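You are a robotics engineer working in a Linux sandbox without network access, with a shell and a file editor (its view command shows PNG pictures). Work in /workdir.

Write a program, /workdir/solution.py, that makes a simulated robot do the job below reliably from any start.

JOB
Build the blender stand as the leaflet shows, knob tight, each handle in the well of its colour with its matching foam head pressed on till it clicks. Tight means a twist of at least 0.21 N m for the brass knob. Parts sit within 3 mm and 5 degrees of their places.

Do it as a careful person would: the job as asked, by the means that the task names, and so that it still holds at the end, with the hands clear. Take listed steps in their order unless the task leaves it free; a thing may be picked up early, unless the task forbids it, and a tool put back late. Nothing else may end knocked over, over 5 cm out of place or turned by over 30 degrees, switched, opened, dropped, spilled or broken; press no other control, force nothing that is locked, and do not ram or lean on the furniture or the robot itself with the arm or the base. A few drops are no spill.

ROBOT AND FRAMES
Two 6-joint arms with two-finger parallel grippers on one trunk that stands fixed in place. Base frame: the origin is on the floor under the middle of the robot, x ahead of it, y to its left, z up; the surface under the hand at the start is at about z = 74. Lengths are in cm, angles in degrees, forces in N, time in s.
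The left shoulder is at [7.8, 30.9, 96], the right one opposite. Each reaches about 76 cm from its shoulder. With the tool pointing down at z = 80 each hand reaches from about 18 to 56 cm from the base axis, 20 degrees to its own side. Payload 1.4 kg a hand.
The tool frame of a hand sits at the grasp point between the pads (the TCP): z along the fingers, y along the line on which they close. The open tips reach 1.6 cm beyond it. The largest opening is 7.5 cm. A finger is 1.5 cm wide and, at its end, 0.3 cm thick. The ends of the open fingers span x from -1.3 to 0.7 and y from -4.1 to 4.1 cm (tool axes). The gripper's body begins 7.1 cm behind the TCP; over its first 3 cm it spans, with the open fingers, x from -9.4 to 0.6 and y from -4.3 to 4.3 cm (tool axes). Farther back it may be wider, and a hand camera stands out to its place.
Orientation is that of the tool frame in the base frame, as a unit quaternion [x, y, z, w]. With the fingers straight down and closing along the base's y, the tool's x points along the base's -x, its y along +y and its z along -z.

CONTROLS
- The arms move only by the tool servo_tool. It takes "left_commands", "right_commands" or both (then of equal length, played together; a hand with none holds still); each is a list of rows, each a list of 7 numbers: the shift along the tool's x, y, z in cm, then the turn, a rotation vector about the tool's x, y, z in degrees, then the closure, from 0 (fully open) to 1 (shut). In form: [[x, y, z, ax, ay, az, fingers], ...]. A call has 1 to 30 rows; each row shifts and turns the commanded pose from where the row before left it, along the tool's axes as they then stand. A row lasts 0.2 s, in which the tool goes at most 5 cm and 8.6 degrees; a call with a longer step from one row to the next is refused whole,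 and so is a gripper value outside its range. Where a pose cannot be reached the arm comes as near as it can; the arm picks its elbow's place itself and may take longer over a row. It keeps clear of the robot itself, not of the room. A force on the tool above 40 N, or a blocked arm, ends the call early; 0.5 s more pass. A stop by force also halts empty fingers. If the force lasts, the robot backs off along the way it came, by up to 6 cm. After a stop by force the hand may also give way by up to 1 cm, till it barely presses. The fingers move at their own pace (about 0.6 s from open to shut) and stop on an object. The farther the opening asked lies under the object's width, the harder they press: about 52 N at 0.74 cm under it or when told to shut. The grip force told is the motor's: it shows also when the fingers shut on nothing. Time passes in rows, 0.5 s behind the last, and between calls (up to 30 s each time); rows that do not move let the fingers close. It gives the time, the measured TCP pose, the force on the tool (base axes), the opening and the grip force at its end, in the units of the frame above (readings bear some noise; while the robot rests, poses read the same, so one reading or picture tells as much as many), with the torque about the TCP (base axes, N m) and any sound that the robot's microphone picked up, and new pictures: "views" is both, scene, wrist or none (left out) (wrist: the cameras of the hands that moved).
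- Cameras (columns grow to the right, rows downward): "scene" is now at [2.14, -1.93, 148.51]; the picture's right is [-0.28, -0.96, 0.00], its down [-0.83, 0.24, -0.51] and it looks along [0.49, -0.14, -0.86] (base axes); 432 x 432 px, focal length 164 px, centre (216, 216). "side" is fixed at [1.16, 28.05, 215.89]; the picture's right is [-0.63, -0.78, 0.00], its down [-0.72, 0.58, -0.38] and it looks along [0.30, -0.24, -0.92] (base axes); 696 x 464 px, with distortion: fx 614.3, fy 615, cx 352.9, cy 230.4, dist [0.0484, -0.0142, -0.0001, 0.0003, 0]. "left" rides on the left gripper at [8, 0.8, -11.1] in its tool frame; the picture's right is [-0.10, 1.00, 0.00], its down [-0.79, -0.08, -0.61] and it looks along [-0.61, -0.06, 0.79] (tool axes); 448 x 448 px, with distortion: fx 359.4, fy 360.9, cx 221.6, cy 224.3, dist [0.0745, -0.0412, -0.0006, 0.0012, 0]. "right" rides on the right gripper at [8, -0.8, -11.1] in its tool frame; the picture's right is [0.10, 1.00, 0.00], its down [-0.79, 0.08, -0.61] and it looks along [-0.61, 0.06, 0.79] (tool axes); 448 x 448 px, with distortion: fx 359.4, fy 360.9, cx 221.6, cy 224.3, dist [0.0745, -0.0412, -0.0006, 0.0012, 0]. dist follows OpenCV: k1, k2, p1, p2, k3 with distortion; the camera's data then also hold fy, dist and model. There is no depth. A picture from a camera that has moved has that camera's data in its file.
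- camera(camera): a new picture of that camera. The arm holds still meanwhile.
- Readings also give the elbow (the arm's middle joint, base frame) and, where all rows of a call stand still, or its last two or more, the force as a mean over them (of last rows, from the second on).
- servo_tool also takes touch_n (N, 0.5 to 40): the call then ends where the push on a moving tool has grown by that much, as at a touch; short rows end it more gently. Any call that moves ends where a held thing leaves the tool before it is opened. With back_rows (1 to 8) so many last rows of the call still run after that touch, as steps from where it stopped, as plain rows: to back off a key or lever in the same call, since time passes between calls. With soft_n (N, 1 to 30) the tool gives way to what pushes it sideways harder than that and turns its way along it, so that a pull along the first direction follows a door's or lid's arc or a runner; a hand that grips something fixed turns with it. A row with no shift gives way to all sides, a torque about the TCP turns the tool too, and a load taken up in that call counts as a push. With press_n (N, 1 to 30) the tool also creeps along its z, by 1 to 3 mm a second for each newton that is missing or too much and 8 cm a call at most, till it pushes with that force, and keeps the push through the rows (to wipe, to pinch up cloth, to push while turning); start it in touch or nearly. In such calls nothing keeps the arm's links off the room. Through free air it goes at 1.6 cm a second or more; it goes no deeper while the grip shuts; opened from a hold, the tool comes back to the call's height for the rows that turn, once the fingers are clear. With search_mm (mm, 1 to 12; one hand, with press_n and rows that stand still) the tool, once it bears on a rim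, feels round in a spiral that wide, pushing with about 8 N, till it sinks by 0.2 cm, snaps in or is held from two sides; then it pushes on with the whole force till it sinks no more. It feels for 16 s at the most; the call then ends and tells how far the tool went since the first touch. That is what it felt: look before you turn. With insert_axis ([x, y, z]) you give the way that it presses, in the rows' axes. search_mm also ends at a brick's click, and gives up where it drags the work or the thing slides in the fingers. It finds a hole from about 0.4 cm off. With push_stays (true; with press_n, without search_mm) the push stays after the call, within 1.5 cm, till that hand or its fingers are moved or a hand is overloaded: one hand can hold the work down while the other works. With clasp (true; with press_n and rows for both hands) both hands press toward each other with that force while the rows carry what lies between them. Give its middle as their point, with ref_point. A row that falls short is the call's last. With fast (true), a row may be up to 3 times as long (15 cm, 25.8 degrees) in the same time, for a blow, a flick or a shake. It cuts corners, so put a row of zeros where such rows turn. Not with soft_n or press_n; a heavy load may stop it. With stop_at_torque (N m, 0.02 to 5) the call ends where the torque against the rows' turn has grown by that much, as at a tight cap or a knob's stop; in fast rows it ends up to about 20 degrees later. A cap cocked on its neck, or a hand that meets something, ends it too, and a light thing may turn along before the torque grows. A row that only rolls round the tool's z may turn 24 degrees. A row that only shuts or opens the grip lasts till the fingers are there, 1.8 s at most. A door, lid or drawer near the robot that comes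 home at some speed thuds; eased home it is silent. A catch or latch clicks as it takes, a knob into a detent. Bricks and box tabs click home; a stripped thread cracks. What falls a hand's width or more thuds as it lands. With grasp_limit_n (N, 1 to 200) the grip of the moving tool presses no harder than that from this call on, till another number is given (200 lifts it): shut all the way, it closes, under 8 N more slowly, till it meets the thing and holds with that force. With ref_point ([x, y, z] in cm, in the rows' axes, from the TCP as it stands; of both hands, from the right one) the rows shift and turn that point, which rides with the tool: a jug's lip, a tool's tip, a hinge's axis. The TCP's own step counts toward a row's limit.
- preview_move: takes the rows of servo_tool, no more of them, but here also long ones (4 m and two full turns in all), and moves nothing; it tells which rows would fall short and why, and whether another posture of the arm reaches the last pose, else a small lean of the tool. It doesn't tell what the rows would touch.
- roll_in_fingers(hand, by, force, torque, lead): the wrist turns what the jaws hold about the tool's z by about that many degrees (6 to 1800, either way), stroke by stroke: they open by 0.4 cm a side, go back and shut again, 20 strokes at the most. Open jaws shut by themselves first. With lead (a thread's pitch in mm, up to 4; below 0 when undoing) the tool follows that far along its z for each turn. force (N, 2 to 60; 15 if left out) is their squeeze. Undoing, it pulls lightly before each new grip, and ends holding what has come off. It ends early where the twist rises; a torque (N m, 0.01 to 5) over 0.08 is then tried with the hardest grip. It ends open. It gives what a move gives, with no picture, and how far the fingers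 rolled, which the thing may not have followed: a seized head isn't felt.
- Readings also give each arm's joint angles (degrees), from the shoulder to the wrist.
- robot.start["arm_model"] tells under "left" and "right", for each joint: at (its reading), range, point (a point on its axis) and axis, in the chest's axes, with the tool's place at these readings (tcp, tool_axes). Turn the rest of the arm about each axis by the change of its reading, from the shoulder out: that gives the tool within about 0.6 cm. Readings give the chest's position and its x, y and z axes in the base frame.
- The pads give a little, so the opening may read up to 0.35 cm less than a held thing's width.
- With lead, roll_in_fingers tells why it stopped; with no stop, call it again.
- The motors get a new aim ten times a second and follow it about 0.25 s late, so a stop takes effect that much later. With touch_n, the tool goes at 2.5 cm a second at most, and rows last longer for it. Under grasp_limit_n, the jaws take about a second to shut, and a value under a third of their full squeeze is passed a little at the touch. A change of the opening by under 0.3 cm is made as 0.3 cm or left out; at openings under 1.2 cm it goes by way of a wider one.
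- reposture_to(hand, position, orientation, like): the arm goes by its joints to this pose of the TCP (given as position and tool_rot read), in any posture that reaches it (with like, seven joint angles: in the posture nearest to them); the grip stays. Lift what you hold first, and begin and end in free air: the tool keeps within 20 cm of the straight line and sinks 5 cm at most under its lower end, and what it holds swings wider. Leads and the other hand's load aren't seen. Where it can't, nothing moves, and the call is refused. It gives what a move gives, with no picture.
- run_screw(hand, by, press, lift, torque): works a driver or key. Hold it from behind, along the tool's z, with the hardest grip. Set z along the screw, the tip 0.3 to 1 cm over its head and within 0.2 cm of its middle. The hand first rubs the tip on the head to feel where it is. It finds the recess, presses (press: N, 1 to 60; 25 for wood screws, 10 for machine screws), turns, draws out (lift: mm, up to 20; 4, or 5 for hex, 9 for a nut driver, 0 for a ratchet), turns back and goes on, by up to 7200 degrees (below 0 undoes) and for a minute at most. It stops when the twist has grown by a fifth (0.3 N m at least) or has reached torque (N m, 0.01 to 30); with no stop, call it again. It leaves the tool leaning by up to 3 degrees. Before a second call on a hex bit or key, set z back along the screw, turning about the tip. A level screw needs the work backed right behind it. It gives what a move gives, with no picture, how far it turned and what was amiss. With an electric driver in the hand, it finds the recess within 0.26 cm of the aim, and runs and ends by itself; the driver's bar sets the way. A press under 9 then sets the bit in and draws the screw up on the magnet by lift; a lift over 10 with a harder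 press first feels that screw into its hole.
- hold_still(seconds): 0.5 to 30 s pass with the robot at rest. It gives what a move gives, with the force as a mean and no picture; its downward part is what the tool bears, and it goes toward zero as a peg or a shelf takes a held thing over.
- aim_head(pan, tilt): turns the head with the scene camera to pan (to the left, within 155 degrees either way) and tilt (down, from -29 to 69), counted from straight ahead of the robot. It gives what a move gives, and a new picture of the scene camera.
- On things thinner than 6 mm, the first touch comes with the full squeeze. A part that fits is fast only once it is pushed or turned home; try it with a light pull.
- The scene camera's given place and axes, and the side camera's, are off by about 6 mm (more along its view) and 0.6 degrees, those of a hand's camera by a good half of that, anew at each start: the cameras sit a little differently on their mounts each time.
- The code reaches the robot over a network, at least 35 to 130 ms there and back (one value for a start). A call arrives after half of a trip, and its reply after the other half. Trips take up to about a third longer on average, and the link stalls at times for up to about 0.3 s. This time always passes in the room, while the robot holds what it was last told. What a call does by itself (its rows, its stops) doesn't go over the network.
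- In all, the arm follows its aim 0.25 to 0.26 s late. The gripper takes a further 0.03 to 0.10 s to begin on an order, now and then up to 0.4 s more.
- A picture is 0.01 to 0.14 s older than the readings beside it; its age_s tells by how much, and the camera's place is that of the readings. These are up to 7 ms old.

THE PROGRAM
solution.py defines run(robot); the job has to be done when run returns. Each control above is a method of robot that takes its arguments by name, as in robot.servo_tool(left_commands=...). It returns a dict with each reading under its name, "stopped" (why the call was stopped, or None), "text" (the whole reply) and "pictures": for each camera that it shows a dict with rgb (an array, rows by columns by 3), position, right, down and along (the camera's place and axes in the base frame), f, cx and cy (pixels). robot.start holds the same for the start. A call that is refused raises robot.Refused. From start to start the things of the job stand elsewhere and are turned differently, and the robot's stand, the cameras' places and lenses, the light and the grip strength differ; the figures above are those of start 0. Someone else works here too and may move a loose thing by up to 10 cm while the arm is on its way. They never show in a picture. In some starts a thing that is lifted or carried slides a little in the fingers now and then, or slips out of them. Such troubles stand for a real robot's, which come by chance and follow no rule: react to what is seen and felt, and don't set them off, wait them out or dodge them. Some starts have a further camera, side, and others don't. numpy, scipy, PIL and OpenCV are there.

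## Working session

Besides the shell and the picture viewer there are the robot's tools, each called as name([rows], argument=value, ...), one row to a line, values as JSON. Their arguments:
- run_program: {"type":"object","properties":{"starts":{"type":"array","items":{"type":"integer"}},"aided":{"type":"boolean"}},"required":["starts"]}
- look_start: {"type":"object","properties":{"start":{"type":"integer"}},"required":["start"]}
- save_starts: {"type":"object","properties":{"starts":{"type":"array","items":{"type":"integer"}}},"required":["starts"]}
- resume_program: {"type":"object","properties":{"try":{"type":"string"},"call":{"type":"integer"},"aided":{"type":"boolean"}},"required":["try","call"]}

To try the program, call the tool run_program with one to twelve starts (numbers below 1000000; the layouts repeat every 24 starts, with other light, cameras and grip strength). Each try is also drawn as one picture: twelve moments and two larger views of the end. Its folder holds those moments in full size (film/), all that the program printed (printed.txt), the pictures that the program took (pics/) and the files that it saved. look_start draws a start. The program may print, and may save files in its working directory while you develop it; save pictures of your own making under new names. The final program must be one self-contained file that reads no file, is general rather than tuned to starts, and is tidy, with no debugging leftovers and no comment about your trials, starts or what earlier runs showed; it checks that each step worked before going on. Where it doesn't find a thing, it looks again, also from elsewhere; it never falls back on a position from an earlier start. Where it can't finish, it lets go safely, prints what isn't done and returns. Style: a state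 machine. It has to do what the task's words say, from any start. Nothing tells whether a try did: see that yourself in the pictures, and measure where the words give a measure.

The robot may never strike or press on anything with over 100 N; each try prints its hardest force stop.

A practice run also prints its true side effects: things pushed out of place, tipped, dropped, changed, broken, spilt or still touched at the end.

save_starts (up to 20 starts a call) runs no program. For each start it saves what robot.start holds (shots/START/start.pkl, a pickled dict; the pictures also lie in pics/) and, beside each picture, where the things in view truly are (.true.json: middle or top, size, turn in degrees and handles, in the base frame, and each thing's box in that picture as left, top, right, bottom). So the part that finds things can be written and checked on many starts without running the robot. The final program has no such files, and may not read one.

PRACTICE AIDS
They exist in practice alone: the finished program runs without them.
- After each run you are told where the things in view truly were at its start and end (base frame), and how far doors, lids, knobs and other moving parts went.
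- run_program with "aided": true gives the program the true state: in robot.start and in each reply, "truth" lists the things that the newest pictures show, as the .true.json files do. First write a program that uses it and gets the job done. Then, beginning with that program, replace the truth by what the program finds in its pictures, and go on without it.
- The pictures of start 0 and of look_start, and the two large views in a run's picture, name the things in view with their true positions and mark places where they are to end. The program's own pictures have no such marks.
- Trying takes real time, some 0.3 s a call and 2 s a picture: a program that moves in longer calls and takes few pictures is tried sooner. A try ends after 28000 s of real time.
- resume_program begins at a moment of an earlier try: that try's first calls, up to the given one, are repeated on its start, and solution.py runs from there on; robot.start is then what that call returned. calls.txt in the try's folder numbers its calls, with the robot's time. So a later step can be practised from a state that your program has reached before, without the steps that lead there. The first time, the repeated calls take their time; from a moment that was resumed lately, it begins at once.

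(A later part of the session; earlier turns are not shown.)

```bash
cd /workdir; cat src/f_bench.py src/g_find.py src/g_measure.py
```

```text
# ---------------------------------------------------------------------------------------------- the bench

MAP_LOW, MAP_HIGH, MAP_STEP = np.array([-30.0, -56.0]), np.array([30.0, 56.0]), 0.4
RACK_TOP, CLOTH_TOP, UNKNOWN_TOP = 77.0, 79.0, 86.0


def layers(views, points, kind):
    """A mask at some points as each picture has it, and whether that picture shows them."""
    pixels = [view.project(points) for view in views]
    return (np.array([sample(view.mask(kind), p) for view, p in zip(views, pixels)]),
            np.array([sample(view.free, p) > 0.99 for view, p in zip(views, pixels)]))


def agreed(views, points, kind):
    values, shown = layers(views, points, kind)
    return (values * shown).sum(0) / (shown.sum(0) + 0.2)


class Bench:
    """What stands on the table. Its maps lie in the plate's frame."""

    def __init__(self, plate):
        self.plate, self.parts = plate, all_parts()
        self.mat = np.array([[-22.0, -34.0], [12.0, 34.0]])
        self.leaflet = plate @ pose([13, 0, TABLE_TOP - PLATE_TOP], about(Y, 28))
        self.clutter, self.racks = [(UNKNOWN_TOP, np.zeros(self.level(0).shape[:2]))], []

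    def seat(self, part):
        return self.plate @ pose(part.seat)

    def level(self, height):
        return apply(self.plate, level_grid(MAP_LOW, MAP_HIGH, height - self.plate[2, 3], MAP_STEP))

    def local(self, points):
        return apply(inverse(self.plate), points)

    def within_mat(self, points):
        """How far inside the mat's edge points lie."""
        p = self.local(points)[..., :2]
        return np.minimum(p - self.mat[0], self.mat[1] - p).min(-1)

    def floor(self, points, reach=0.0):
        """The height of what is under some points, or within a reach of them: the stand, the mat or the table."""
        out = np.linalg.norm(self.local(points)[..., :2], axis=-1) - reach
        return np.select([(out < 7.5) & self.parts["disc"].seated, out < 9.5, self.within_mat(points) > -reach],
                         [DISC_TOP, PLATE_TOP, MAT_TOP], TABLE_TOP)

    def over_seat(self, part, place):
        """Whether a part at a pose stands in or on its seat, though maybe not all the way down."""
        miss = apply(inverse(self.seat(part)), apply(place, part.height / 2 * Z))
        return np.hypot(*miss[:2]) < 0.7 and slope_of(place) < 15 and miss[2] > 0

    def find_mat(self, views):
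        light = ramp(agreed(views, self.level(MAT_TOP), "bright"), 0.3, 0.55)
        middle = np.rint(-MAP_LOW / MAP_STEP).astype(int)
        self.mat = np.zeros((2, 2))
        for axis, band in enumerate((light[:, middle[1] - 65:middle[1] + 65].T, light[middle[0] - 40:middle[0] + 25])):
            rise = np.convolve(np.median(band, 0), [1, 1, 0, -1, -1], "same")[3:-3]
            places = MAP_LOW[axis] + MAP_STEP * (np.arange(len(rise)) + 3)
            self.mat[:, axis] = places[(rise * (places < -10.5)).argmin()], places[(rise * (places > 10.5)).argmax()]

    def find_leaflet(self, views):
        """The leaning sheet behind the mat is the plane on which the pictures agree about its drawings."""
        across, up = np.meshgrid(np.arange(-36, 36, 0.4), np.arange(1, 17, 0.4))
        sheet = np.stack([0 * up, across, up], -1)

        def place(x):
            return self.plate @ pose([x[0], 0, TABLE_TOP - self.plate[2, 3]], about(Z, x[2]) @ about(Y, x[1]))

        def discord(x):
            values, shown = layers(views, apply(place(x), sheet[:, 50:-50]), "drawing")
            mean = (values * shown).sum(0) / np.maximum(shown.sum(0), 1)
            return ((values - mean) ** 2 * shown).sum() / max((values ** 2 * shown).sum(), 1e-6)

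        x = min(([self.mat[1, 0] + gap, 28, yaw] for gap in range(1, 12) for yaw in (-8, 0, 8)), key=discord)
        x = minimize(discord, x, method="Nelder-Mead",
                     options={"initial_simplex": x + np.r_[np.zeros((1, 3)), np.diag([0.6, 3, 3])], "xatol": 0.1}).x
        drawn = (agreed(views, apply(place(x), sheet), "drawing") > 0.4).sum(0)
        spread = np.cumsum(drawn) / max(drawn.sum(), 1)
        ends = across[0, np.searchsorted(spread, [0.03, 0.97]).clip(0, len(spread) - 1)]
        self.leaflet = place(x) @ pose(ends.mean() * Y)

    def find_clutter(self, views):
        """The racks and the cloth: wide patches of wood or colour that belong to no part."""
        self.clutter, self.racks = [], []
        for top, level, kind, gaps, size in ((RACK_TOP, RACK_TOP - 0.3, "wood", 7, (3, 21)),
                                             (CLOTH_TOP, 76.5, "drawing", 3, (13, 13))):
            points = self.level(level)
            taken = (agreed(views, points, kind) > 0.6) & (np.linalg.norm(self.local(points)[..., :2], axis=-1) > 10.5)
            taken &= (self.within_mat(points) > 0) == (kind == "wood")
            taken &= (self.local(points)[..., 0] > self.mat[0, 0]) & (self.to_leaflet(points) > 1)
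            for x, y, radius, _ in self.columns():
                taken &= np.hypot(points[..., 0] - x, points[..., 1] - y) > radius + 0.8
            taken = cv2.morphologyEx(taken.astype(np.uint8), cv2.MORPH_CLOSE, np.ones((gaps, gaps), np.uint8))
            taken = cv2.morphologyEx(taken, cv2.MORPH_OPEN, np.ones(size, np.uint8))
            self.clutter.append((top, cv2.distanceTransform(1 - taken, cv2.DIST_L2, 5) * MAP_STEP - 0.4))
            for contour in cv2.findContours(taken, cv2.RETR_EXTERNAL, cv2.CHAIN_APPROX_SIMPLE)[0] if kind == "wood" else ():
                corners = cv2.boxPoints(cv2.minAreaRect(contour))[:, ::-1] * MAP_STEP + MAP_LOW
                solid = [(x, y, z - PLATE_TOP) for x, y in corners for z in (MAT_TOP, RACK_TOP)]
                self.racks.append((Shape([Piece(solid)]), self.plate))

    def oddness(self, view):
        """How much each pixel is colourless, and yet unlike the mat or the table that should be seen there."""
        pixels = np.indices(view.size[::-1] // 4)[::-1].reshape(2, -1).T * 4 + 1.5
        inward = self.within_mat(view.on_level(pixels, MAT_TOP)).reshape(view.size[::-1] // 4)
        inward = cv2.resize(inward, view.value.shape[::-1])
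        value = cv2.morphologyEx(view.value, cv2.MORPH_CLOSE, np.ones((3, 3), np.uint8))
        odd = np.zeros_like(value)
        for region in (inward > 0.4, inward < -0.8):
            region = region & (view.free > 0)
            if region.any():
                usual = cv2.medianBlur(np.where(region, value, np.median(value[region])).clip(1, 255).astype(np.uint8), 51)
                odd += region * ramp(abs(np.log((value + 50) / (usual + 50.0))), 0.05, 0.25)
        return odd * ramp(view.saturation * view.value, 35, 20)

    def to_leaflet(self, points):
        p = apply(inverse(self.leaflet), points)
        outside = np.stack([-p[..., 0], abs(p[..., 1]) - 22, p[..., 2] - 31], -1)
        return np.linalg.norm(np.maximum(outside, 0), axis=-1) + np.minimum(outside.max(-1), 0)

    def columns(self, skip=()):
        """Upright columns (x, y, radius, top) that cover the stand and the parts."""
        x, y, z = self.plate[:3, 3]
        out = [(x, y, 9.5, z)] + [(x, y, 0.7, z + 9.9), (x, y, 0.3, z + 11)] * ("post" not in skip)
        for part in self.parts.values():
            if part.pose is None or part.name in skip:
                continue
            slope = math.sqrt(max(1 - part.pose[2, 2] ** 2, 0))
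            if part.name == "disc":
                rings = [(7.5, 0.6), (1.6, 2.4)]
            elif slope * part.height < 0.7:
                rings = [(part.radius, part.height if part.pose[2, 2] > 0 else 0)]
            else:
                rings = [(part.radius_at(h), h) for h in np.linspace(0.4, part.height - 0.6, math.ceil(part.height))]
            for radius, height in rings:
                x, y, z = apply(part.pose, height * Z)
                out.append((x, y, radius, z + radius * slope))
        return np.array(out)

    def clearance(self, centres, radii, skip=(), floor=True):
        """For each set of balls the least room they have from everything on the table, seen from above."""
        room = self.to_leaflet(centres)
        if floor:
            room = np.minimum(room, centres[..., 2] + 0.5 - np.where(self.within_mat(centres) > -0.5, MAT_TOP, TABLE_TOP))
        cells = np.clip((self.local(centres)[..., :2] - MAP_LOW) / MAP_STEP + 0.5, 0, (MAP_HIGH - MAP_LOW) / MAP_STEP - 1)
        things = [(field[cells[..., 0].astype(int), cells[..., 1].astype(int)], top) for top, field in self.clutter]
        low, high = centres.reshape(-1, 3).min(0) - 7, centres.reshape(-1, 3).max(0) + 7
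        things += [(np.hypot(centres[..., 0] - x, centres[..., 1] - y) - radius, top)
                   for x, y, radius, top in self.columns(skip)
                   if top > low[2] and low[0] - radius < x < high[0] + radius and low[1] - radius < y < high[1] + radius]
        for aside, top in things:
            room = np.minimum(room, from_edge(aside, centres[..., 2] - top))
        return (room - radii).min(-1)

    def hiders(self, skip=()):
        return [(POST, self.plate)] * ("post" not in skip) + [(PLATE, self.plate)] + self.racks + [
            (part.shape, part.pose) for part in self.parts.values() if part.pose is not None and part.name not in skip]


# ---------------------------------------------------------------------------------------------- finding the parts

SURE = 0.72  # a likeness that leaves no doubt


def dot(a, b):
    return (a * b).sum(-1, keepdims=True)


def rim_of(part, feet, axes, sight, side):
    """Points round the outline of a part at each of many poses, and the outward directions there."""
    angles = np.radians(np.arange(15, 360, 30))[:, None]
    outward = np.cos(angles) * side + np.sin(angles) * np.cross(sight, side)
    radial = unit(outward - dot(outward, axes) * axes)
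    corner = (dot(outward, axes) * part.profile[:, 1] + dot(outward, radial) * part.profile[:, 0]).argmax(-1)
    rim = feet + axes * part.profile[corner, 1:2] + radial * part.profile[corner, :1]
    walls = part.stations[(part.stations[:, 2] > 0.9) & (part.stations[:, 0] > part.radius / 3)]
    for sign in (1, -1):
        rim = np.concatenate([rim, feet + axes * walls[:, 1:2] + sign * side * walls[:, :1]], 1)
        outward = np.concatenate([outward, sign * side + 0 * walls[:, :1]], 1)
    return rim, outward


def likeness_in(view, part, feet, axes):
    """How well a picture shows a part at each of many poses, and how much of it is in view there.

    A coloured part has to fill its outline and no more. The white one is told by its edges and its shading.
    """
    feet, axes, white = feet[:, None], axes[:, None], part.material == "white"
    sight = unit(feet + axes * part.height / 2 - view.eye)
    side = unit(np.cross(axes, sight) + 1e-6)
    rim, outward = rim_of(part, feet, axes, sight, side)
    gap = 0.2 if white else 0.25 + part.radius / 30
    outside = view.project(rim + gap * outward)
    shown = sample(view.free, outside)
    count = 12 if white else 6
    r, z, across, along, area, coloured = np.repeat(part.stations, count, 0).T[..., None]
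    angles = np.tile(np.arange(0.5, count) * 2 * np.pi / count, len(part.stations))[:, None]
    radial = np.cos(angles) * side + np.sin(angles) * np.cross(axes, side)
    normals, pixels = radial * across + axes * along, view.project(feet + axes * z + radial * r * (1 if white else 0.85))
    weight = (np.maximum(-dot(normals, sight), 0) * area)[..., 0] * sample(view.free, pixels)

    def mean(values, weights=weight):
        return (values * weights).sum(1) / (weights.sum(1) + 1e-6)

    mask = view.mask(part.material)
    if white:
        step = np.log((sample(view.value, view.project(rim - gap * outward)) + 20) / (sample(view.value, outside) + 20))
        seen, lit = sample(view.value, pixels), (0.6 + 0.4 * normals[..., 2]) * coloured[:, 0]
        bright, seen, lit = mean(seen), seen - mean(seen)[:, None], lit - mean(lit)[:, None]
        shading = mean(seen * lit) / np.sqrt((mean(seen ** 2) + (0.08 * bright) ** 2) * mean(lit ** 2) + 1e-6)
        score = (0.6 * shading + 0.5 * mean(np.tanh(abs(step) / 0.15), shown)) * mean(sample(mask, pixels))
        return score * ramp(bright, 50, 80), shown.mean(1)
    seen = sample(mask, pixels)
    behind_wood = sample(view.mask("wood"), pixels) * (1 - seen) * (part.kind == "handle")
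    body = mean(1 - abs(seen - coloured[:, 0]), weight * (1 - 0.75 * behind_wood)) * ramp(mean(seen), 0, 0.2)
    return body * (1 - mean(sample(mask, outside), shown)), shown.mean(1)


def likeness(views, part, feet, axes):
    """The same over several pictures; a near one counts more."""
    total, weights = 0, 1e-3
    for view in views:
        score, shown = likeness_in(view, part, feet, axes)
        weight = ramp(shown, 0.4, 1) * 30 / np.linalg.norm(feet - view.eye, axis=1)
        total, weights = total + score * weight, weights + weight
    return total / (weights + 0.12)


def on_bore(view, part, place):
    """A part's pose shifted onto the mouth of its bore in a picture, and how dark that is against all of its rim."""
    height = part.height * (apply(inverse(place), view.eye)[2] > 0)
    shifts = level_grid((-0.5, -0.5), (0.51, 0.51), 0, 0.05).reshape(-1, 1, 3)
    light = np.array([sample(view.mask("bright"), view.project(apply(place, ring(radius, height, 16) + shifts)))
                      for radius in (0.3, 0.5, 0.72, 0.9)])
    best = (light[2:] - light[:2]).sum((0, 2)).argmax()
    return place @ pose(shifts[best, 0]), 1 - light[0, best].mean() / (np.sort(light[2:, best].max(0))[1] + 1e-6)


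def bore_seen(views, part, place):
    """Whether the mouth of a part's bore shows, if any of some pictures looks into it."""
    middle = apply(place, part.height / 2 * Z)
    darks = [on_bore(view, part, place)[1] for view in views if abs(unit(view.eye - middle) @ place[:3, 2]) > 0.5]
    log("  bore", darks)  # dev
    return max(darks, default=1) > 0.15


def best_views(views, point, count):
    """The nearest pictures that show a point."""
    showing = [view for view in views if sample(view.free, view.project(point[None])) > 0.99]
    return sorted(showing, key=lambda view: np.linalg.norm(view.eye - point))[:count]


def seeds(bench, views, part, near=None):
    """Spots where the pictures agree on a part's material, just above the table or at its top if it stands."""
    spots = []
    for height in (0.9, part.height - 0.8) if part.height > 3 else (0.9,):
        points = bench.level(0)
        points[..., 2] = np.maximum(bench.floor(points), MAT_TOP) + height
        allowed = (bench.local(points)[..., 0] > bench.mat[0, 0] - 5) & (bench.to_leaflet(points) > -0.5)
        if near is not None:
            allowed &= np.linalg.norm(points[..., :2] - near[:2], axis=-1) < 14
        field = agreed(views, points, "odd" if part.material == "white" else part.material)
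        size = max(0.5, part.radius / 2) / MAP_STEP
        field = (cv2.GaussianBlur(field, (0, 0), size) - 0.8 * cv2.GaussianBlur(field, (0, 0), 3.5 * size)) * allowed
        peaks = (field >= cv2.dilate(field, np.ones((7, 7)))) & (field > 0.04)
        spots += list(points[peaks][np.argsort(-field[peaks])[:12 if part.material in ("white", "wood") else 6]])
    return spots


def rest(bench, part, middles, axes):
    """The feet of a part that rests on what is under given middles."""
    feet = middles - axes * part.height / 2
    feet[:, 2] = bench.floor(middles) + part.depth(axes)
    return feet


def polish(bench, views, part, foot, axis, spread):
    """A random search near a pose: spread gives its steps along the table, upward, and of the axis."""
    rng = np.random.default_rng(0)
    middle = foot + axis * part.height / 2
    for scale in (1, 0.7, 0.45, 0.3):
        noise = rng.normal(size=(120, 6)) * np.array(spread)[[0, 0, 1, 2, 2, 2]] * scale
        noise[0] = 0
        middles, axes = middle + noise[:, :3], unit(axis + noise[:, 3:])
        feet = middles - axes * part.height / 2
        feet[:, 2] = np.maximum(feet[:, 2], bench.floor(middles, -1.5) + part.depth(axes) - 0.15)
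        feet[:, 2] = np.minimum(feet[:, 2], bench.floor(middles, 1.5) + part.depth(axes) + 0.15)
        scores = likeness(views, part, feet, axes)
        best = scores.argmax()
        middle, axis = feet[best] + axes[best] * part.height / 2, axes[best]
    return scores[best], feet[best], axis


def search_at(bench, views, part, seed, slopes):
    """The likeliest pose of a part through a spot, with its axis at one of some slopes from upright."""
    views = best_views(views, seed, 5)
    axes = np.vstack([about(Z, np.arange(0, 360, 20 if 0 < slope < 180 else 360)) @ about(Y, slope) @ Z
                      for slope in slopes])
    offsets = level_grid((-0.8, -0.8), (0.9, 0.9), 0, 0.4 if len(axes) < 5 else 0.8).reshape(-1, 3)
    slides = np.arange(-3, 3.1, 1.5) if part.height > 6 and len(axes) > 5 else np.zeros(1)
    a, o, s = np.indices((len(axes), len(offsets), len(slides))).reshape(3, -1)
    feet = rest(bench, part, seed + offsets[o] + axes[a] * slides[s, None], axes[a])
    scores = likeness(views, part, feet, axes[a]) + np.zeros(len(a))
    best = scores.argmax()
    if scores[best] < 0.25:
        return scores[best], feet[best], axes[a[best]]
    return polish(bench, views, part, feet[best], axes[a[best]], (0.3, 0.25, 0.15 * (len(axes) > 1)))


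def slopes_of(part):
    """The slopes from upright at which a part may come to rest."""
    return [] if part.name == "disc" else [45, 90] if part.reversible or part.height > 6 else [45, 90, 135, 180]


def search(bench, views, part, near=None):
    """The likeliest poses of a part in some pictures, as (score, pose), the best first."""
    def weighed(found, doubt):
        _, foot, axis = found
        place, middle = pose(foot, swing(Z, axis)), foot + axis * part.height / 2
        score = np.sum(likeness(best_views(views, middle, 6), part, foot[None], axis[None]))
        room = bench.clearance(middle[None, None], min(part.radius, 0.6), (part.name,), False)
        return score - doubt - 0.3 * (room[0] < -0.3), place

    spots = seeds(bench, views, part, near)
    found = [weighed(search_at(bench, views, part, seed, [0]), 0) for seed in spots]
    if slopes_of(part) and max([score for score, _ in found] + [0]) < SURE:
        found += [weighed(search_at(bench, views, part, seed, slopes_of(part)), 0.04) for seed in spots
                  if seed[2] < bench.floor(seed) + 2]
    return sorted(found, key=lambda option: -option[0])


def unexplained(bench, views, part):
    """The pictures without the other things that might hide a part or pass for it."""
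    others = [(other.shape, other.pose) for other in bench.parts.values() if other is not part
                            and other.pose is not None and part.material in (other.material, "white")]
    if part.material != "white":
        field = [(FIELDS[part.material], bench.plate)] if part.material in FIELDS and not bench.parts["disc"].seated else []
        return [view.without(others + field) for view in views]
    views = [view.without(others + bench.racks + [(PLATE, bench.plate), (POST, bench.plate)]) for view in views]
    for view in views:
        view.masks["odd"] = bench.oddness(view)
    return views


def take_stock(bench, views):
    """Maps the table and finds all parts on it: first the tall ones and those that leave no doubt."""
    bench.find_mat(views)
    bench.find_leaflet(views)
    bench.clutter = []
    parts = sorted(bench.parts.values(), key=lambda part: (part.name == "sleeve", -max(part.height, 2 * part.radius)))
    for least in (SURE, 0.2):
        for part in parts:
            if part.pose is None:
                found = search(bench, unexplained(bench, views, part), part)
                if found and found[0][0] > least:
                    part.pose = found[0][1]
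                    log("found", part.name, found[0][0], part.middle, slope_of(part.pose))  # dev
            if part.name in ("disc", "spacer"):
                bench.find_clutter(views)


# ---------------------------------------------------------------------------------------------- measuring

def sights_of(bench, views, part):
    return [(view, view.hands + bench.hiders((part.name,))) for view in views]


def darkness(view, place, radii, height, order):
    """The pattern of dark spots that repeats so often round an axis: its phase is order times their angle."""
    points = np.array([ring(radius, height, 96) for radius in radii])
    pixels = view.project(apply(place, points))
    shown = sample(view.free, pixels) > 0.99
    values = sample(view.mask("bright"), pixels)
    values = (values[shown].mean() - values) * shown if shown.any() else 0 * values
    return (values * np.exp(1j * order * np.arctan2(points[..., 1], points[..., 0]))).mean()


def keyed(part, place, views):
    """An upright part's pose spun so that its x axis is square to its bore."""
    def pattern(radii, height, order):
        return sum(darkness(view, on_bore(view, part, place)[0], radii, height, order) * view.pose[2, 2] ** 4 for view in views)

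    spin = math.degrees(np.angle(-pattern((0.56, 0.6, 0.64), part.height, 4))) / 4
    if part.name == "disc":
        spin += wrap(math.degrees(np.angle(pattern((6.0, 6.2, 6.4), 0.6, 8))) / 8 - spin, 45)
    return place @ pose(rotation=about(Z, spin))


def measure(bench, views, part, rough):
    """Fits a loose part to close pictures from its rough pose."""
    sights, shape, place = sights_of(bench, views, part), part.outline, rough
    for spans in ((8, 5, 3), (3, 2)):
        pivot = nudged(place, np.r_[part.height / 2 * Z, 0, 0, 0])
        place = (found := fit(sights, shape, place, pivot, [0.4, 0.4, 0.4, 12, 12, 0.01], spans, 1.0)).pose
    if part.reversible and place[2, 2] < 0:
        place = place @ pose(part.height * Z, about(X, 180))
    floor = bench.floor(place[:3, 3])
    if slope_of(place) < (2 if part.name == "disc" else 9) and abs(place[2, 3] - floor) < 0.35:
        upright = pose(np.r_[apply(place, part.height / 2 * Z)[:2], floor])
        standing = fit(sights, shape, upright, upright, [0.3, 0.3, 0.03, 0.05, 0.05, 0.01], (3, 2), 1.0)
        if standing.count > 0.9 * found.count:
            place, found = standing.pose, standing
    if part.square and slope_of(place) < 25:
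        place = keyed(part, place, views)
        place = fit(sights, part.shape, place, place, [0.05, 0.05, 0.03, 0.1, 0.1, 4], (2.5, 2), 1.0).pose
    return found._replace(pose=place)


def anchor(bench, view, target, extra=()):
    """Mends a camera's pose so that the stand is seen where it is; gives the pixels that it may still be off."""
    stand = PLATE + POST
    for part in bench.parts.values():
        if part.seated and part.square:
            stand += part.shape.placed(inverse(bench.plate) @ part.pose)
    others = [(part.shape, part.pose) for part in bench.parts.values()
              if part.pose is not None and not (part.seated and part.square)]
    found = fit([(view, view.hands + others + list(extra))], stand, bench.plate, pose(target),
                [0.12, 0.12, 0.12, 0.3, 0.3, 0.3], (5, 3, 2))
    if found.share < 0.3 or found.count < 15:
        return 4.0
    view.pose = bench.plate @ inverse(found.pose) @ view.pose
    return 0.1


def measure_held(bench, arm, views, sigma, slack=0.05):
    """Notes how a part lies in a hand; sigma is along the tool's axes, at the pads."""
    part, held = arm.load
    sights, pads = sights_of(bench, views, part), arm.tool @ pose(PAD)
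    found = fit(sights, part.known_shape, arm.tool @ held, pads, sigma, (10, 6, 3, 2), slack)
    if found.share < 0.7:
        x, z, tilt = (a.ravel() for a in np.meshgrid(np.arange(-1.6, 1.7, 0.4), np.arange(-1.6, 1.7, 0.4), np.arange(-40, 41, 8)))
        slid = pads @ pose(np.c_[x, 0 * x, z], about(Y, tilt)) @ pose(-PAD) @ held
        scores = likeness(views, part, slid[:, :3, 3], slid[:, :3, 2]) - 0.03 * np.hypot(np.hypot(x, z), tilt / 20)
        for start in slid[np.argsort(-scores)[:2]]:
            other = fit(sights, part.known_shape, start, pads, [0.3, 0.15, 0.3, 2, 8, 2], (10, 6, 3, 2), slack)
            log("  slid?", step_to(arm.tool @ held, other.pose), other.share, other.count, "was", found.share, found.count)  # dev
            if other.count > 1.15 * found.count:
                found = other
    if found.share < 0.4:
        show("held", views, part.shape, found.pose)  # dev
        raise Trouble(f"the {part.name} isn't in the hand as it should be")
    arm.load = Load(part, inverse(arm.tool) @ found.pose)
    return found


def confirm(bench, views, slack, part):
    """Whether anchored pictures show a part in its seat."""
    loose = 0.15 if part.kind in ("handle", "head") else 0.03
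    found = fit(sights_of(bench, views, part), part.shape, part.pose, pose(apply(part.pose, part.grip * Z)),
                [loose, loose, 0.3, 10 * loose, 10 * loose, 2], (8, 5, 3, 2), slack)
    miss = apply(found.pose, part.height / 2 * Z) - apply(bench.seat(part), part.height / 2 * Z)
    log("check", part.name, miss, "slope", slope_of(found.pose), "yaw", wrap(heading(found.pose[:3, 0]) - heading(bench.plate[:3, 0]), 90), "share", found.share, found.count, "sz", found.spread[2, 2] ** 0.5, slack)  # dev
    show("check", views, part.shape, found.pose)  # dev
    if found.share < 0.45 or found.spread[2, 2] > 0.06 ** 2:
        return False
    if LAX and abs(miss[2]) < 0.35 and np.linalg.norm(miss) < 0.6: miss = 0 * miss  # dev
    if abs(miss[2]) > 0.2 or np.linalg.norm(miss) > 0.35 or slope_of(found.pose) > 5:
        return False
    part.pose = found.pose if part.kind in ("disc", "handle", "head") else part.pose
    return True
```

```bash
cd /workdir; cat src/h_arm.py src/i_plan.py
```

```text
# ---------------------------------------------------------------------------------------------- the arms

PLAY = np.array([0.04, 0.25, 0.1, 0.5, 0.42, 0.5])  # how far friction keeps each joint behind its aim
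STIFFNESS = np.array([400, 400, 400, 20, 20, 20])  # N m per radian
LIGHT_GRIP, FULL_GRIP = 15, 200
Load = namedtuple("Load", "part pose")  # a part in a hand, with its pose in the tool's frame


class Trouble(Exception):
    """A step did not work."""


class Stopped(Trouble):
    """The robot ended a move early."""


class Arm:
    """One arm: what it is told, what it reads, and what the calibration adds to its readings."""

    def __init__(self, hand, start):
        self.hand, self.kinematics = hand, Kinematics(hand, start["arm_model"][hand])
        self.offsets, self.sag, self.gain = np.zeros(6), np.zeros(6), np.ones(3)
        self.closure, self.load = 0.0, None
        self.note(start)
        self.forget_aim()
        self.told_mount = inverse(self.kinematics.forward(self.read)) @ View(start["pictures"][hand]).pose
        self.mount = self.told_mount

    def note(self, reply):
        def reading(name):
            return np.array(reply[f"{self.hand}_{name}"], float)

        self.read = self.kinematics.sharpened(self.kinematics.from_reading(reading("joint angles")), reading("position"),
                                              Rotation.from_quat(reading("tool_rot")).as_matrix())
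        self.gap = float(reading("finger_gap"))
        self.force = reading("mean force" if f"{self.hand}_mean force" in reply else "wrist_force")
        self.torque = reading("ft_torque")

    def forget_aim(self):
        """The robot aims at where it is."""
        self.aim, self.wanted, self.lead = self.read, self.read, np.zeros(6)

    def aims_for(self, angles):
        """What to aim at for the joints to come to some angles, one set after the other."""
        aims = []
        for wanted in angles - self.offsets + self.sag:
            self.lead, self.wanted = np.clip(self.lead + 2 * (wanted - self.wanted), -PLAY, PLAY), wanted
            aims.append(wanted + self.lead)
        return aims

    @property
    def angles(self):
        return self.read + self.offsets

    @property
    def tool(self):
        return self.kinematics.forward(self.angles)

    def shapes(self, whole=True):
        return hand_shapes(self.tool, self.gap, whole)

    def links(self, angles):
        """The middles of balls, 5 cm in radius, that cover the arm from its elbow to its wrist."""
        elbow, bend, wrist = np.moveaxis(self.kinematics.chain(angles)[1][..., 2:5, :], -2, 0)
        return np.stack([elbow + (bend - elbow) * share for share in np.linspace(0, 1, 6)] + [wrist], -2)

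    def own_room(self, angles, balls):
        """The room that balls in the tool's frame and the wrist have from the robot's front bar and the shoulder."""
        tools, joints, _ = self.kinematics.chain(angles)
        x, y, z = np.moveaxis(np.concatenate([apply(tools, balls[:, :3]), joints[..., 3:5, :]], -2), -1, 0)
        post = np.hypot(x - self.kinematics.root[0], y - self.kinematics.root[1])
        room = np.minimum(from_edge(x - 16.5, z - 85.5), from_edge(post - 7, z - 100)) - np.r_[balls[:, 3], 2.2, 2.2]
        return np.minimum(room.min(-1), (angles[..., 1] + 45) / 3)

    def balls(self):
        """Balls that cover the hand and its load, in the tool's frame."""
        balls = hand_balls(self.gap)
        return balls if self.load is None else np.vstack([balls, self.load.part.balls(self.load.pose)])

    def line(self, start, goal):
        """Joint angles along a straight line of the tool, and their least margin."""
        step = step_to(start, goal)
        count = math.ceil(max(np.linalg.norm(step[:3]) / 1.5, np.linalg.norm(step[3:]) / 4, 1))
        shares = np.arange(count + 1)[:, None] / count
        angles, margins = self.kinematics.solve(start @ pose(shares * step[:3], turn(shares * step[3:])))
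        return angles, margins.min()

    def spread(self, knots, shift, angle):
        """Joint angles along a way through knots, so that the tool goes in even steps of at most that size."""
        shares = np.linspace(0, len(knots) - 1, 8 * len(knots) + 24)
        dense = np.transpose([np.interp(shares, np.arange(len(knots)), joint) for joint in np.transpose(knots)])
        tools = self.kinematics.forward(dense)
        steps = inverse(tools[:-1]) @ tools[1:]
        way = np.cumsum(np.r_[0, np.maximum(np.linalg.norm(steps[:, :3, 3], axis=1) / shift,
                                            np.linalg.norm(turn_of(steps[:, :3, :3]), axis=1) / angle) + 1e-9])
        stops = np.linspace(0, way[-1], math.ceil(way[-1]) + 1)
        return np.transpose([np.interp(stops, way, joint) for joint in dense.T])

    def push(self, force):
        """How far the aim has to lie beyond the joints for the pads to push straight down with a force."""
        levers = np.degrees(self.kinematics.slopes(self.angles, PAD)[1][2]) / 100
        return np.degrees(-force * levers / STIFFNESS)

    def learn(self, goal, tip, share):
        """Allows for a share of what the tool misses of a pose. The big joints make up for a wrist that sticks."""
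        change = self.kinematics.solve(goal)[0] - self.angles
        change[3:] -= np.clip(change[3:], -0.15, 0.15)
        tool, slopes = self.kinematics.slopes(self.angles + change, tip)
        change[:3] += np.linalg.solve(slopes[:3, :3], apply(goal, tip) - apply(tool, tip))
        self.sag = self.sag + share * np.clip(change, -2, 2)


def rows_between(a, b):
    """Steps from one pose to another that are short enough for a row each."""
    step = step_to(a, b)
    count = math.ceil(max(np.linalg.norm(step[:3]) / 4.5, np.linalg.norm(step[3:]) / 8, 1))
    poses = [nudged(a, step * k / count) for k in range(count + 1)]
    return [step_to(start, end) for start, end in zip(poses, poses[1:])]


class Rig:
    """The robot's two arms and their cameras."""

    def __init__(self, robot):
        self.robot, self.arms = robot, [Arm(hand, robot.start) for hand in HANDS]
        self.said = ""

    def other(self, arm):
        return self.arms[1 - self.arms.index(arm)]

    def call(self, **arguments):
        try:
            reply = self.robot.servo_tool(**arguments)
        except self.robot.Refused as refusal:
            raise Trouble(f"a move was refused ({refusal})") from refusal
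        for arm in self.arms:
            arm.note(reply)
        self.said += reply["text"]
        return reply

    def play(self, arm, aims, rest=2, **options):
        """Takes an arm's aim through some joint angles, a row for each, and rests there for some rows."""
        poses = arm.kinematics.forward([arm.aim, *aims] + [aims[-1]] * rest)
        rows = [[*map(float, step), arm.closure] for a, b in zip(poses, poses[1:]) for step in rows_between(a, b)]
        for first in range(0, len(rows), 30):
            reply = self.call(**{f"{arm.hand}_commands": rows[first:first + 30]}, **options)
            if reply["stopped"]:
                arm.forget_aim()
                raise Stopped(f"the {arm.hand} arm was stopped ({reply['stopped']})")
            if "out of reach" in reply["text"]:
                arm.forget_aim()
                raise Trouble(f"the {arm.hand} arm fell short")
        arm.aim = aims[-1]

    def follow(self, arm, knots, pace=3.0, rest=2):
        """Moves through free air along knots of joint angles, at so many cm a row."""
        self.play(arm, arm.aims_for(arm.spread([arm.angles, *knots], pace, min(2.3 * pace, 6.5))[1:]), rest)
        if rest > 1:
            arm.learn(arm.kinematics.forward(knots[-1]), PAD, 0.6)

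    def straight(self, arm, goal, pace=1.5, rest=2):
        angles, margin = arm.line(arm.tool, goal)
        if margin < -1:
            raise Trouble(f"the {arm.hand} arm can't follow a straight line")
        self.follow(arm, angles[1:], pace, rest)

    def steer(self, arm, goal, tip=PAD, learn=0.3):
        """One short step to a pose. A share of what the tip misses of it is allowed for in the next."""
        aim, = arm.aims_for(arm.kinematics.solve(goal)[0][None])
        self.play(arm, arm.spread([arm.aim, aim], 0.6, 3)[1:])
        arm.learn(goal, tip, learn)

    def grip(self, arm, opening, force=FULL_GRIP, rows=3):
        arm.closure = float(np.clip(1 - opening / OPEN, 0, 1))
        self.play(arm, [arm.aim], rows, grasp_limit_n=force)

    def pictures(self, *arms):
        rows = {f"{arm.hand}_commands": [[0, 0, 0, 0, 0, 0, arm.closure]] for arm in arms}
        pictures = self.call(views="wrist", **rows)["pictures"]
        return [pictures[arm.hand] for arm in arms]

    def look(self, *arms):
        """What some hands' cameras see now, with what the hands themselves hide."""
        views = []
        for arm, picture in zip(arms, self.pictures(*arms)):
            views.append(View(picture, arm.gain))
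            views[-1].pose = arm.tool @ arm.mount
        for arm, view in zip(arms, views):
            view.hands = arm.shapes(False) + self.other(arm).shapes()
            view.cover(view.hands)
        return views


# ---------------------------------------------------------------------------------------------- calibration

Shot = namedtuple("Shot", "arm read gap picture")


def sight_plate(shot, rough):
    """The camera's pose as seen from the plate in one picture and the weights of its six errors, or None."""
    view = View(shot.picture)
    plate, score = spot_plate(view, rough[:2, 3] - 7, rough[:2, 3] + 7)
    if score < 3.5:
        return None
    plate = petals_seen(view, plate)
    hand = hand_shapes(shot.arm.kinematics.forward(shot.read), shot.gap, False)
    found = fit([(view, [(POST, plate)] + hand)], PLATE, plate, plate, [2, 2, 2, 5, 5, 5])
    if found.share < 0.6 or found.count < 120:
        return None
    seen, lever = inverse(found.pose) @ view.pose, np.eye(6)
    lever[:3, 3:] = np.radians(np.cross(np.eye(3), seen[:3, 3]))
    spread = found.spread + lever @ np.diag(np.repeat([0.05, 0.12], 3) ** 2) @ lever.T
    return seen, np.linalg.inv(np.linalg.cholesky(spread))


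def calibrate(arms, sightings, rough):
    """Sets the joints' offsets and the cameras' mounts so that all sightings agree on the plate's pose; gives that."""
    start = np.r_[rough[:3, 3], heading(rough[:3, 0]), np.zeros(24)]
    sigma = np.r_[5, 5, 0.05, 10, np.tile([2] * 6 + [0.25] * 3 + [0.3] * 3, 2)]

    def misses(x):
        back, errors, out = inverse(pose(x[:3], about(Z, x[3]))), x[4:].reshape(2, 2, 6), [(x - start) / sigma]
        for shot, seen, weights in sightings:
            offsets, slip = errors[arms.index(shot.arm)]
            camera = shot.arm.kinematics.forward(shot.read + offsets) @ nudged(shot.arm.told_mount, slip)
            out.append(weights @ step_to(pose(), back @ camera @ inverse(seen)))
        return np.concatenate(out)

    x = least_squares(misses, least_squares(misses, start).x, loss="soft_l1", f_scale=2.5).x
    plate = pose(x[:3], about(Z, x[3]))
    for arm, (offsets, slip) in zip(arms, x[4:].reshape(2, 2, 6)):
        arm.offsets, arm.mount = offsets, nudged(arm.told_mount, slip)
        views = [view_of(shot) for shot, _, _ in sightings if shot.arm is arm]
        whites = [sample(view.rgb, pixels)[sample(view.free, pixels) > 0.99]
                  for view in views for pixels in [view.project(apply(plate, ring(3.5, 0, 24)))]]
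        arm.gain = arm.gain * 200 / np.median(np.vstack(whites), 0)
    return plate


def view_of(shot):
    view, tool = View(shot.picture, shot.arm.gain), shot.arm.kinematics.forward(shot.read + shot.arm.offsets)
    view.pose, view.hands = tool @ shot.arm.mount, hand_shapes(tool, shot.gap, False)
    view.cover(view.hands)
    return view


# ---------------------------------------------------------------------------------------------- planning

TRAVEL_HEIGHT = 85.5  # above everything that stands loose on the table
SIGHT_ANGLE = 19.0  # from the tool's axis to the middle of what its camera sees past the fingers
GRID_STEP = 5
GRID = np.arange(-180.0, 180.0, GRID_STEP)
GRIPS = pose(rotation=attitude(GRID[None], GRID[:, None])) @ pose(-PAD)  # by tilt and yaw, about the pads' point
PICK_ROOM, RELEASE_ROOM, PICK_RISE = 1.8, 0.9, 5.0
DETOUR = 6.0  # the cost of setting a part down and taking it anew
Pick = namedtuple("Pick", "cost arm pose grip")  # the part's pose, and the tool's pose in the part's frame


def excess(value, scale):
    return (np.maximum(value, 0) / scale) ** 2


class Planner:
    """Chooses grips, viewpoints and ways that keep clear of what is on the table."""

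    def __init__(self, rig, bench):
        self.rig, self.bench = rig, bench

    def room(self, arm, angles, skip=()):
        """The room that an arm has at each of some joint angles, and the height of its lowest point."""
        other, balls = self.rig.other(arm), arm.balls()
        centres = apply(arm.kinematics.forward(angles), balls[:, :3])
        links = arm.links(angles)
        mine = np.concatenate([centres, links], 1), np.r_[balls[:, 3], [5] * links.shape[1]]
        theirs = other.balls()
        theirs = np.vstack([np.c_[apply(other.tool, theirs[:, :3]), theirs[:, 3]],
                            np.insert(other.links(other.angles), 3, 5, axis=1)])
        apart = cdist(mine[0].reshape(-1, 3), theirs[:, :3]) - theirs[:, 3]
        apart = (apart.min(1).reshape(mine[0].shape[:2]) - mine[1]).min(1)
        room = np.minimum(self.bench.clearance(*mine, skip), np.minimum(apart - 1.5, arm.own_room(angles, balls)))
        return room, (mine[0][..., 2] - mine[1]).min(1)

    def exits(self, arm, tool):
        """Straight ways from a pose up into free air, each with its cost."""
        home, out = unit((arm.kinematics.root - tool[:3, 3]) * [1, 1, 0]), []
        least = min(1.0, arm.kinematics.solve(tool)[1] - 0.3)
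        for rise, back in itertools.product((0, 3, 6, 9, 13, 17), (0, 4, 10)):
            angles, margin = arm.line(tool, shifted(tool, rise * Z + back * home))
            if margin > least:
                room, lowest = self.room(arm, angles)
                if room.min() > min(room[0] - 0.2, 1.0) and room[-1] > 1.2:
                    out.append((rise + 1.5 * back + 4 * max(TRAVEL_HEIGHT - lowest[-1], 0), angles, lowest[-1]))
        return out

    def departures(self, arm):
        """The same from where an arm is. If it is hemmed in, it goes straight up as far as it can."""
        lines = [arm.line(arm.tool, shifted(arm.tool, rise * Z)) for rise in (12, 9, 6, 3, 1)]
        angles = max(lines, key=lambda line: min(line[1], 0))[0]
        return self.exits(arm, arm.tool) or [(0, angles, self.room(arm, angles)[1][-1])]

    def route(self, arm, goal):
        """Three stretches of joint angles to a pose: up, across and down."""
        pairs = sorted(itertools.product(self.departures(arm), self.exits(arm, goal)),
                       key=lambda pair: pair[0][0] + pair[1][0])
        high = arm.kinematics.solve(pose([34, 18 * SIDE[arm.hand], 102], attitude(-15 * SIDE[arm.hand], 25)))[0]
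        for via in ([], [high]):
            for (_, up, first), (_, down, last) in pairs[:10] + pairs[10::6]:
                across = arm.spread([up[-1], *via, down[-1]], 1.5, 4)
                room, lowest = self.room(arm, across)
                if room.min() > min(room[0] - 0.1, 1.2) and lowest.min() > min(first, last, TRAVEL_HEIGHT) - 0.7:
                    return up, across, down[::-1]
        raise Trouble(f"no free way for the {arm.hand} arm")

    def viewpoints(self, arm, point, distance, slope, yaw_cost=lambda yaws: 0, hiders=(), also=()):
        """Tool poses from which an arm's camera sees a point, the best first, each with its cost.

        The slope is that of the line of sight from straight down. Points named by also have to be unhidden too.
        """
        yaws, slopes, distances = (a.ravel() for a in np.meshgrid(
            np.arange(-150.0, 151, 7.5), np.arange(0.0, 81, 5), distance + np.array([-3, 0, 3, 6, 10, 15, 22])))
        rotations = attitude(yaws, slopes - SIGHT_ANGLE)
        reach = arm.mount[:3, 3] + distances[:, None] * (about(Y, -SIGHT_ANGLE) @ Z)
        tools = pose(point - (rotations @ reach[..., None])[..., 0], rotations)
        angles, margins = arm.kinematics.solve(tools)
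        costs = (((slopes - slope) / 12) ** 2 + ((distances - distance) / 5) ** 2 + yaw_cost(yaws)
                 + excess(12 - margins, 8) + (angles[:, 4] / 70) ** 2 + (angles[:, 5] / 90) ** 2)
        order = np.flatnonzero(margins > 3)
        order, out = order[np.argsort(costs[order])], []
        for first in range(0, len(order), 120):
            batch = order[first:first + 120]
            room, lowest = self.room(arm, angles[batch])
            eyes = (tools[batch] @ arm.mount)[:, :3, 3]
            hidden = sum(np.any([shape.hides(place, spot, eyes, 0.3) for shape, place in hiders] + [room < -99], 0)
                         for spot in [point, *also])
            out += [(costs[i] + 8 * count, tools[i]) for i, count, ok in
                    zip(batch, hidden, (room > 2.5) & (lowest > TRAVEL_HEIGHT - 3)) if ok]
            if out and min(cost for cost, _ in out) < costs[batch[-1]]:
                break
        return sorted(out, key=lambda option: option[0])

    def hold_costs(self, arm, tools, opening, rise, skip):
        """What it costs to come down by rise into each of some tool poses; infinite where it can't be done."""
        angles, margins = arm.kinematics.solve(tools)
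        margins = np.minimum(margins, arm.kinematics.solve(shifted(tools, rise * Z))[1])
        costs, ok = np.full(margins.shape, np.inf), (margins > 1) & (tools[..., 2, 2] < 0.05)
        if ok.any():
            balls = hand_balls(opening)
            room = self.bench.clearance(apply(tools[ok], balls[:, :3]), balls[:, 3], skip)
            room = np.minimum(room, arm.own_room(angles[ok], balls) - 1)
            tilts = np.degrees(np.arccos(-tools[ok][:, 2, 2].clip(-1, 1)))
            costs[ok] = np.where(room > 0, excess(0.9 - room, 0.35) + excess(14 - margins[ok], 7)
                                 + excess(abs(tilts - 22) - 8, 25) + (angles[ok][:, 4] / 45) ** 2
                                 + (angles[ok][:, 5] / 75) ** 2, np.inf)
        return costs

    def seat_costs(self, arm, part, tools):
        """The same for tool poses that hold a part in its seat."""
        drops = part.drop(tools[..., 2, 2])
        return excess(drops, 1.5) + self.hold_costs(arm, shifted(tools, drops[..., None] * Z), part.width + RELEASE_ROOM,
                                                    part.entry + 1, (part.name, *part.mates))

    def seat_table(self, arm, part):
        """The cost of seating a part for each grip on it."""
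        table = self.seat_costs(arm, part, self.bench.seat(part) @ pose(part.grip * Z) @ GRIPS)
        if part.square:
            return np.tile(table.reshape(len(GRID), 4, -1).min(1), 4)
        return table.min(1, keepdims=True) + 0 * GRID

    def free_spots(self, part):
        """Some free places on the mat in easy reach."""
        points = self.bench.level(MAT_TOP + 0.5)[::3, ::3].reshape(-1, 3)
        points = points[self.bench.within_mat(points) > part.radius + 1.5]
        rooms = self.bench.clearance(points[:, None], np.zeros(1), (part.name,), False)
        spots = []
        for middle in ([33, 0], [33, 17], [33, -17]):
            costs = np.linalg.norm(points[:, :2] - middle, axis=1) + 3 * np.maximum(part.radius + 5 - rooms, 0)
            for _ in range(3):
                for spot in spots:
                    costs[np.linalg.norm(points - spot, axis=1) < 4.5] = np.inf
                costs[rooms < part.radius + 1] = np.inf
                if np.isfinite(costs.min()):
                    spots.append(points[costs.argmin()])
        return [np.r_[spot[:2], MAT_TOP] for spot in spots]

    def detours(self, part):
        """For each arm the ways to set a part down, as (spot, slope of its axis, costs by grip tilt and yaw)."""
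        arms, out = self.rig.arms, {arm: [] for arm in self.rig.arms}
        onward = {arm: self.seat_table(arm, part).min(1) for arm in arms}
        spots = self.free_spots(part)

        def tables(spot, height):
            return {arm: self.hold_costs(arm, pose(spot + height * Z) @ GRIPS, part.width + PICK_ROOM, PICK_RISE,
                                         (part.name,)) for arm in arms}

        def sloped(table, slope):
            return np.roll(table, slope // GRID_STEP, 0)

        for spot in spots:
            table = tables(spot, part.grip)
            after = DETOUR + min((table[arm].min(1) + onward[arm]).min() for arm in arms)
            for arm, lean in itertools.product(arms, range(-part.lean, part.lean + 1, GRID_STEP)):
                out[arm].append((spot, lean, sloped(table[arm], lean) + after + (lean / 10) ** 2))
        if part.name == "disc":
            return out
        onward = {arm: np.min([onward[arm]] + [costs.min(1) for _, _, costs in out[arm]], 0) for arm in arms}
        for spot in spots[::2]:
            table = tables(spot, part.radius)
            after = 2 * DETOUR + np.min([np.roll((sloped(table[arm], slope) + onward[arm][:, None]).min(0), half)
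                                         for arm in arms for slope, half in ((90, 0), (-90, len(GRID) // 2))], 0)
            for arm, slope in itertools.product(arms, (80, 90, 100, -80, -90, -100)):
                out[arm].append((spot, slope, sloped(table[arm], slope) + np.roll(after, (slope < 0) * len(GRID) // 2)
                                 + (abs(slope) != 90)))
        return out

    def pick(self, part, aside=False):
        """The best way to take a part, or None: so that it can be seated at once, or else set down for a better grip."""
        grips = pose(part.grip * Z) @ GRIPS
        skip = (part.name, *part.mates) if self.bench.over_seat(part, part.pose) else (part.name,)
        costs = [(arm, stance, self.hold_costs(arm, stance @ grips, part.width + PICK_ROOM, PICK_RISE, skip))
                 for arm in self.rig.arms for stance in part.stances()]

        def best(onward):
            totals = [(table + onward[arm], arm, stance) for arm, stance, table in costs]
            return min((Pick(total.min(), arm, stance, grips.reshape(-1, 4, 4)[total.argmin()])
                        for total, arm, stance in totals), key=lambda choice: choice.cost)

        choice = best({arm: self.seat_table(arm, part) if part.keyed and not aside else np.inf for arm in self.rig.arms})
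        if choice.cost > DETOUR + 3:
            onward = {arm: np.min([np.full(len(GRID), np.inf)] + [table.min(1) for _, _, table in ways], 0)[:, None]
                      for arm, ways in self.detours(part).items()}
            choice = min(choice, best(onward), key=lambda option: option.cost)
        return choice if np.isfinite(choice.cost) else None

    def pick_if(self, part, changes):
        """The best way to take a part if some others had other poses."""
        poses = {other: other.pose for other in changes}
        try:
            for other, place in changes.items():
                other.pose = place
            return self.pick(part)
        finally:
            for other, place in poses.items():
                other.pose = place

    def blocker(self, part):
        """The loose part that has to be moved before another can be taken, or None."""
        options = []
        for other in self.bench.parts.values():
            if other is not part and other.pose is not None and not other.seated:
                freed = np.linalg.norm(other.middle - part.middle) < 16 and self.pick_if(part, {other: None})
                taken = freed and self.pick(other, True)
                if taken:
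                    options.append((freed.cost + taken.cost, other))
        return min(options, key=lambda option: option[0])[1] if options else None

    def shut_in(self, part):
        """Whether the growing stand will be so much in the way of a part that it is better moved now."""
        if part.pose is None or self.bench.local(part.middle)[0] < 0:
            return False
        later = self.pick_if(part, {other: self.bench.seat(other) for other in self.bench.parts.values()
                                    if other is not part and other.step <= part.step})
        if later and later.cost < DETOUR + 3:
            return False
        now = self.pick(part, True)
        return now is not None and (later is None or later.cost > now.cost + 3)

    def put(self, arm, aside=False):
        """Where to take the part in a hand: its pose there, and whether that is its seat."""
        part, held = arm.load
        places = self.bench.seat(part) @ pose(rotation=about(Z, GRID[::90 // GRID_STEP] if part.square else GRID))
        costs = self.seat_costs(arm, part, places @ inverse(held))
        best = costs.min() if part.keyed and not aside else np.inf, places[costs.argmin()], True
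        if best[0] > DETOUR + 2:
            tilt = math.degrees(math.atan2(-held[0, 2], -held[2, 2]))
            row = round((tilt + 180) / GRID_STEP) % len(GRID)
            spin = about(Z, -heading(held[1, :3]) + 90)
            for spot, slope, table in self.detours(part)[arm]:
                if table[row].min() < best[0]:
                    rotation = about(Z, GRID[table[row].argmin()]) @ about(Y, slope) @ spin
                    foot = spot - rotation[:, 2] * [1, 1, 0] * part.grip + part.depth(rotation[:, 2]) * Z
                    best = table[row].min(), pose(foot, rotation), False
        if not np.isfinite(best[0]):
            raise Trouble(f"no way to put the {part.name} down")
        return best[1:]
```

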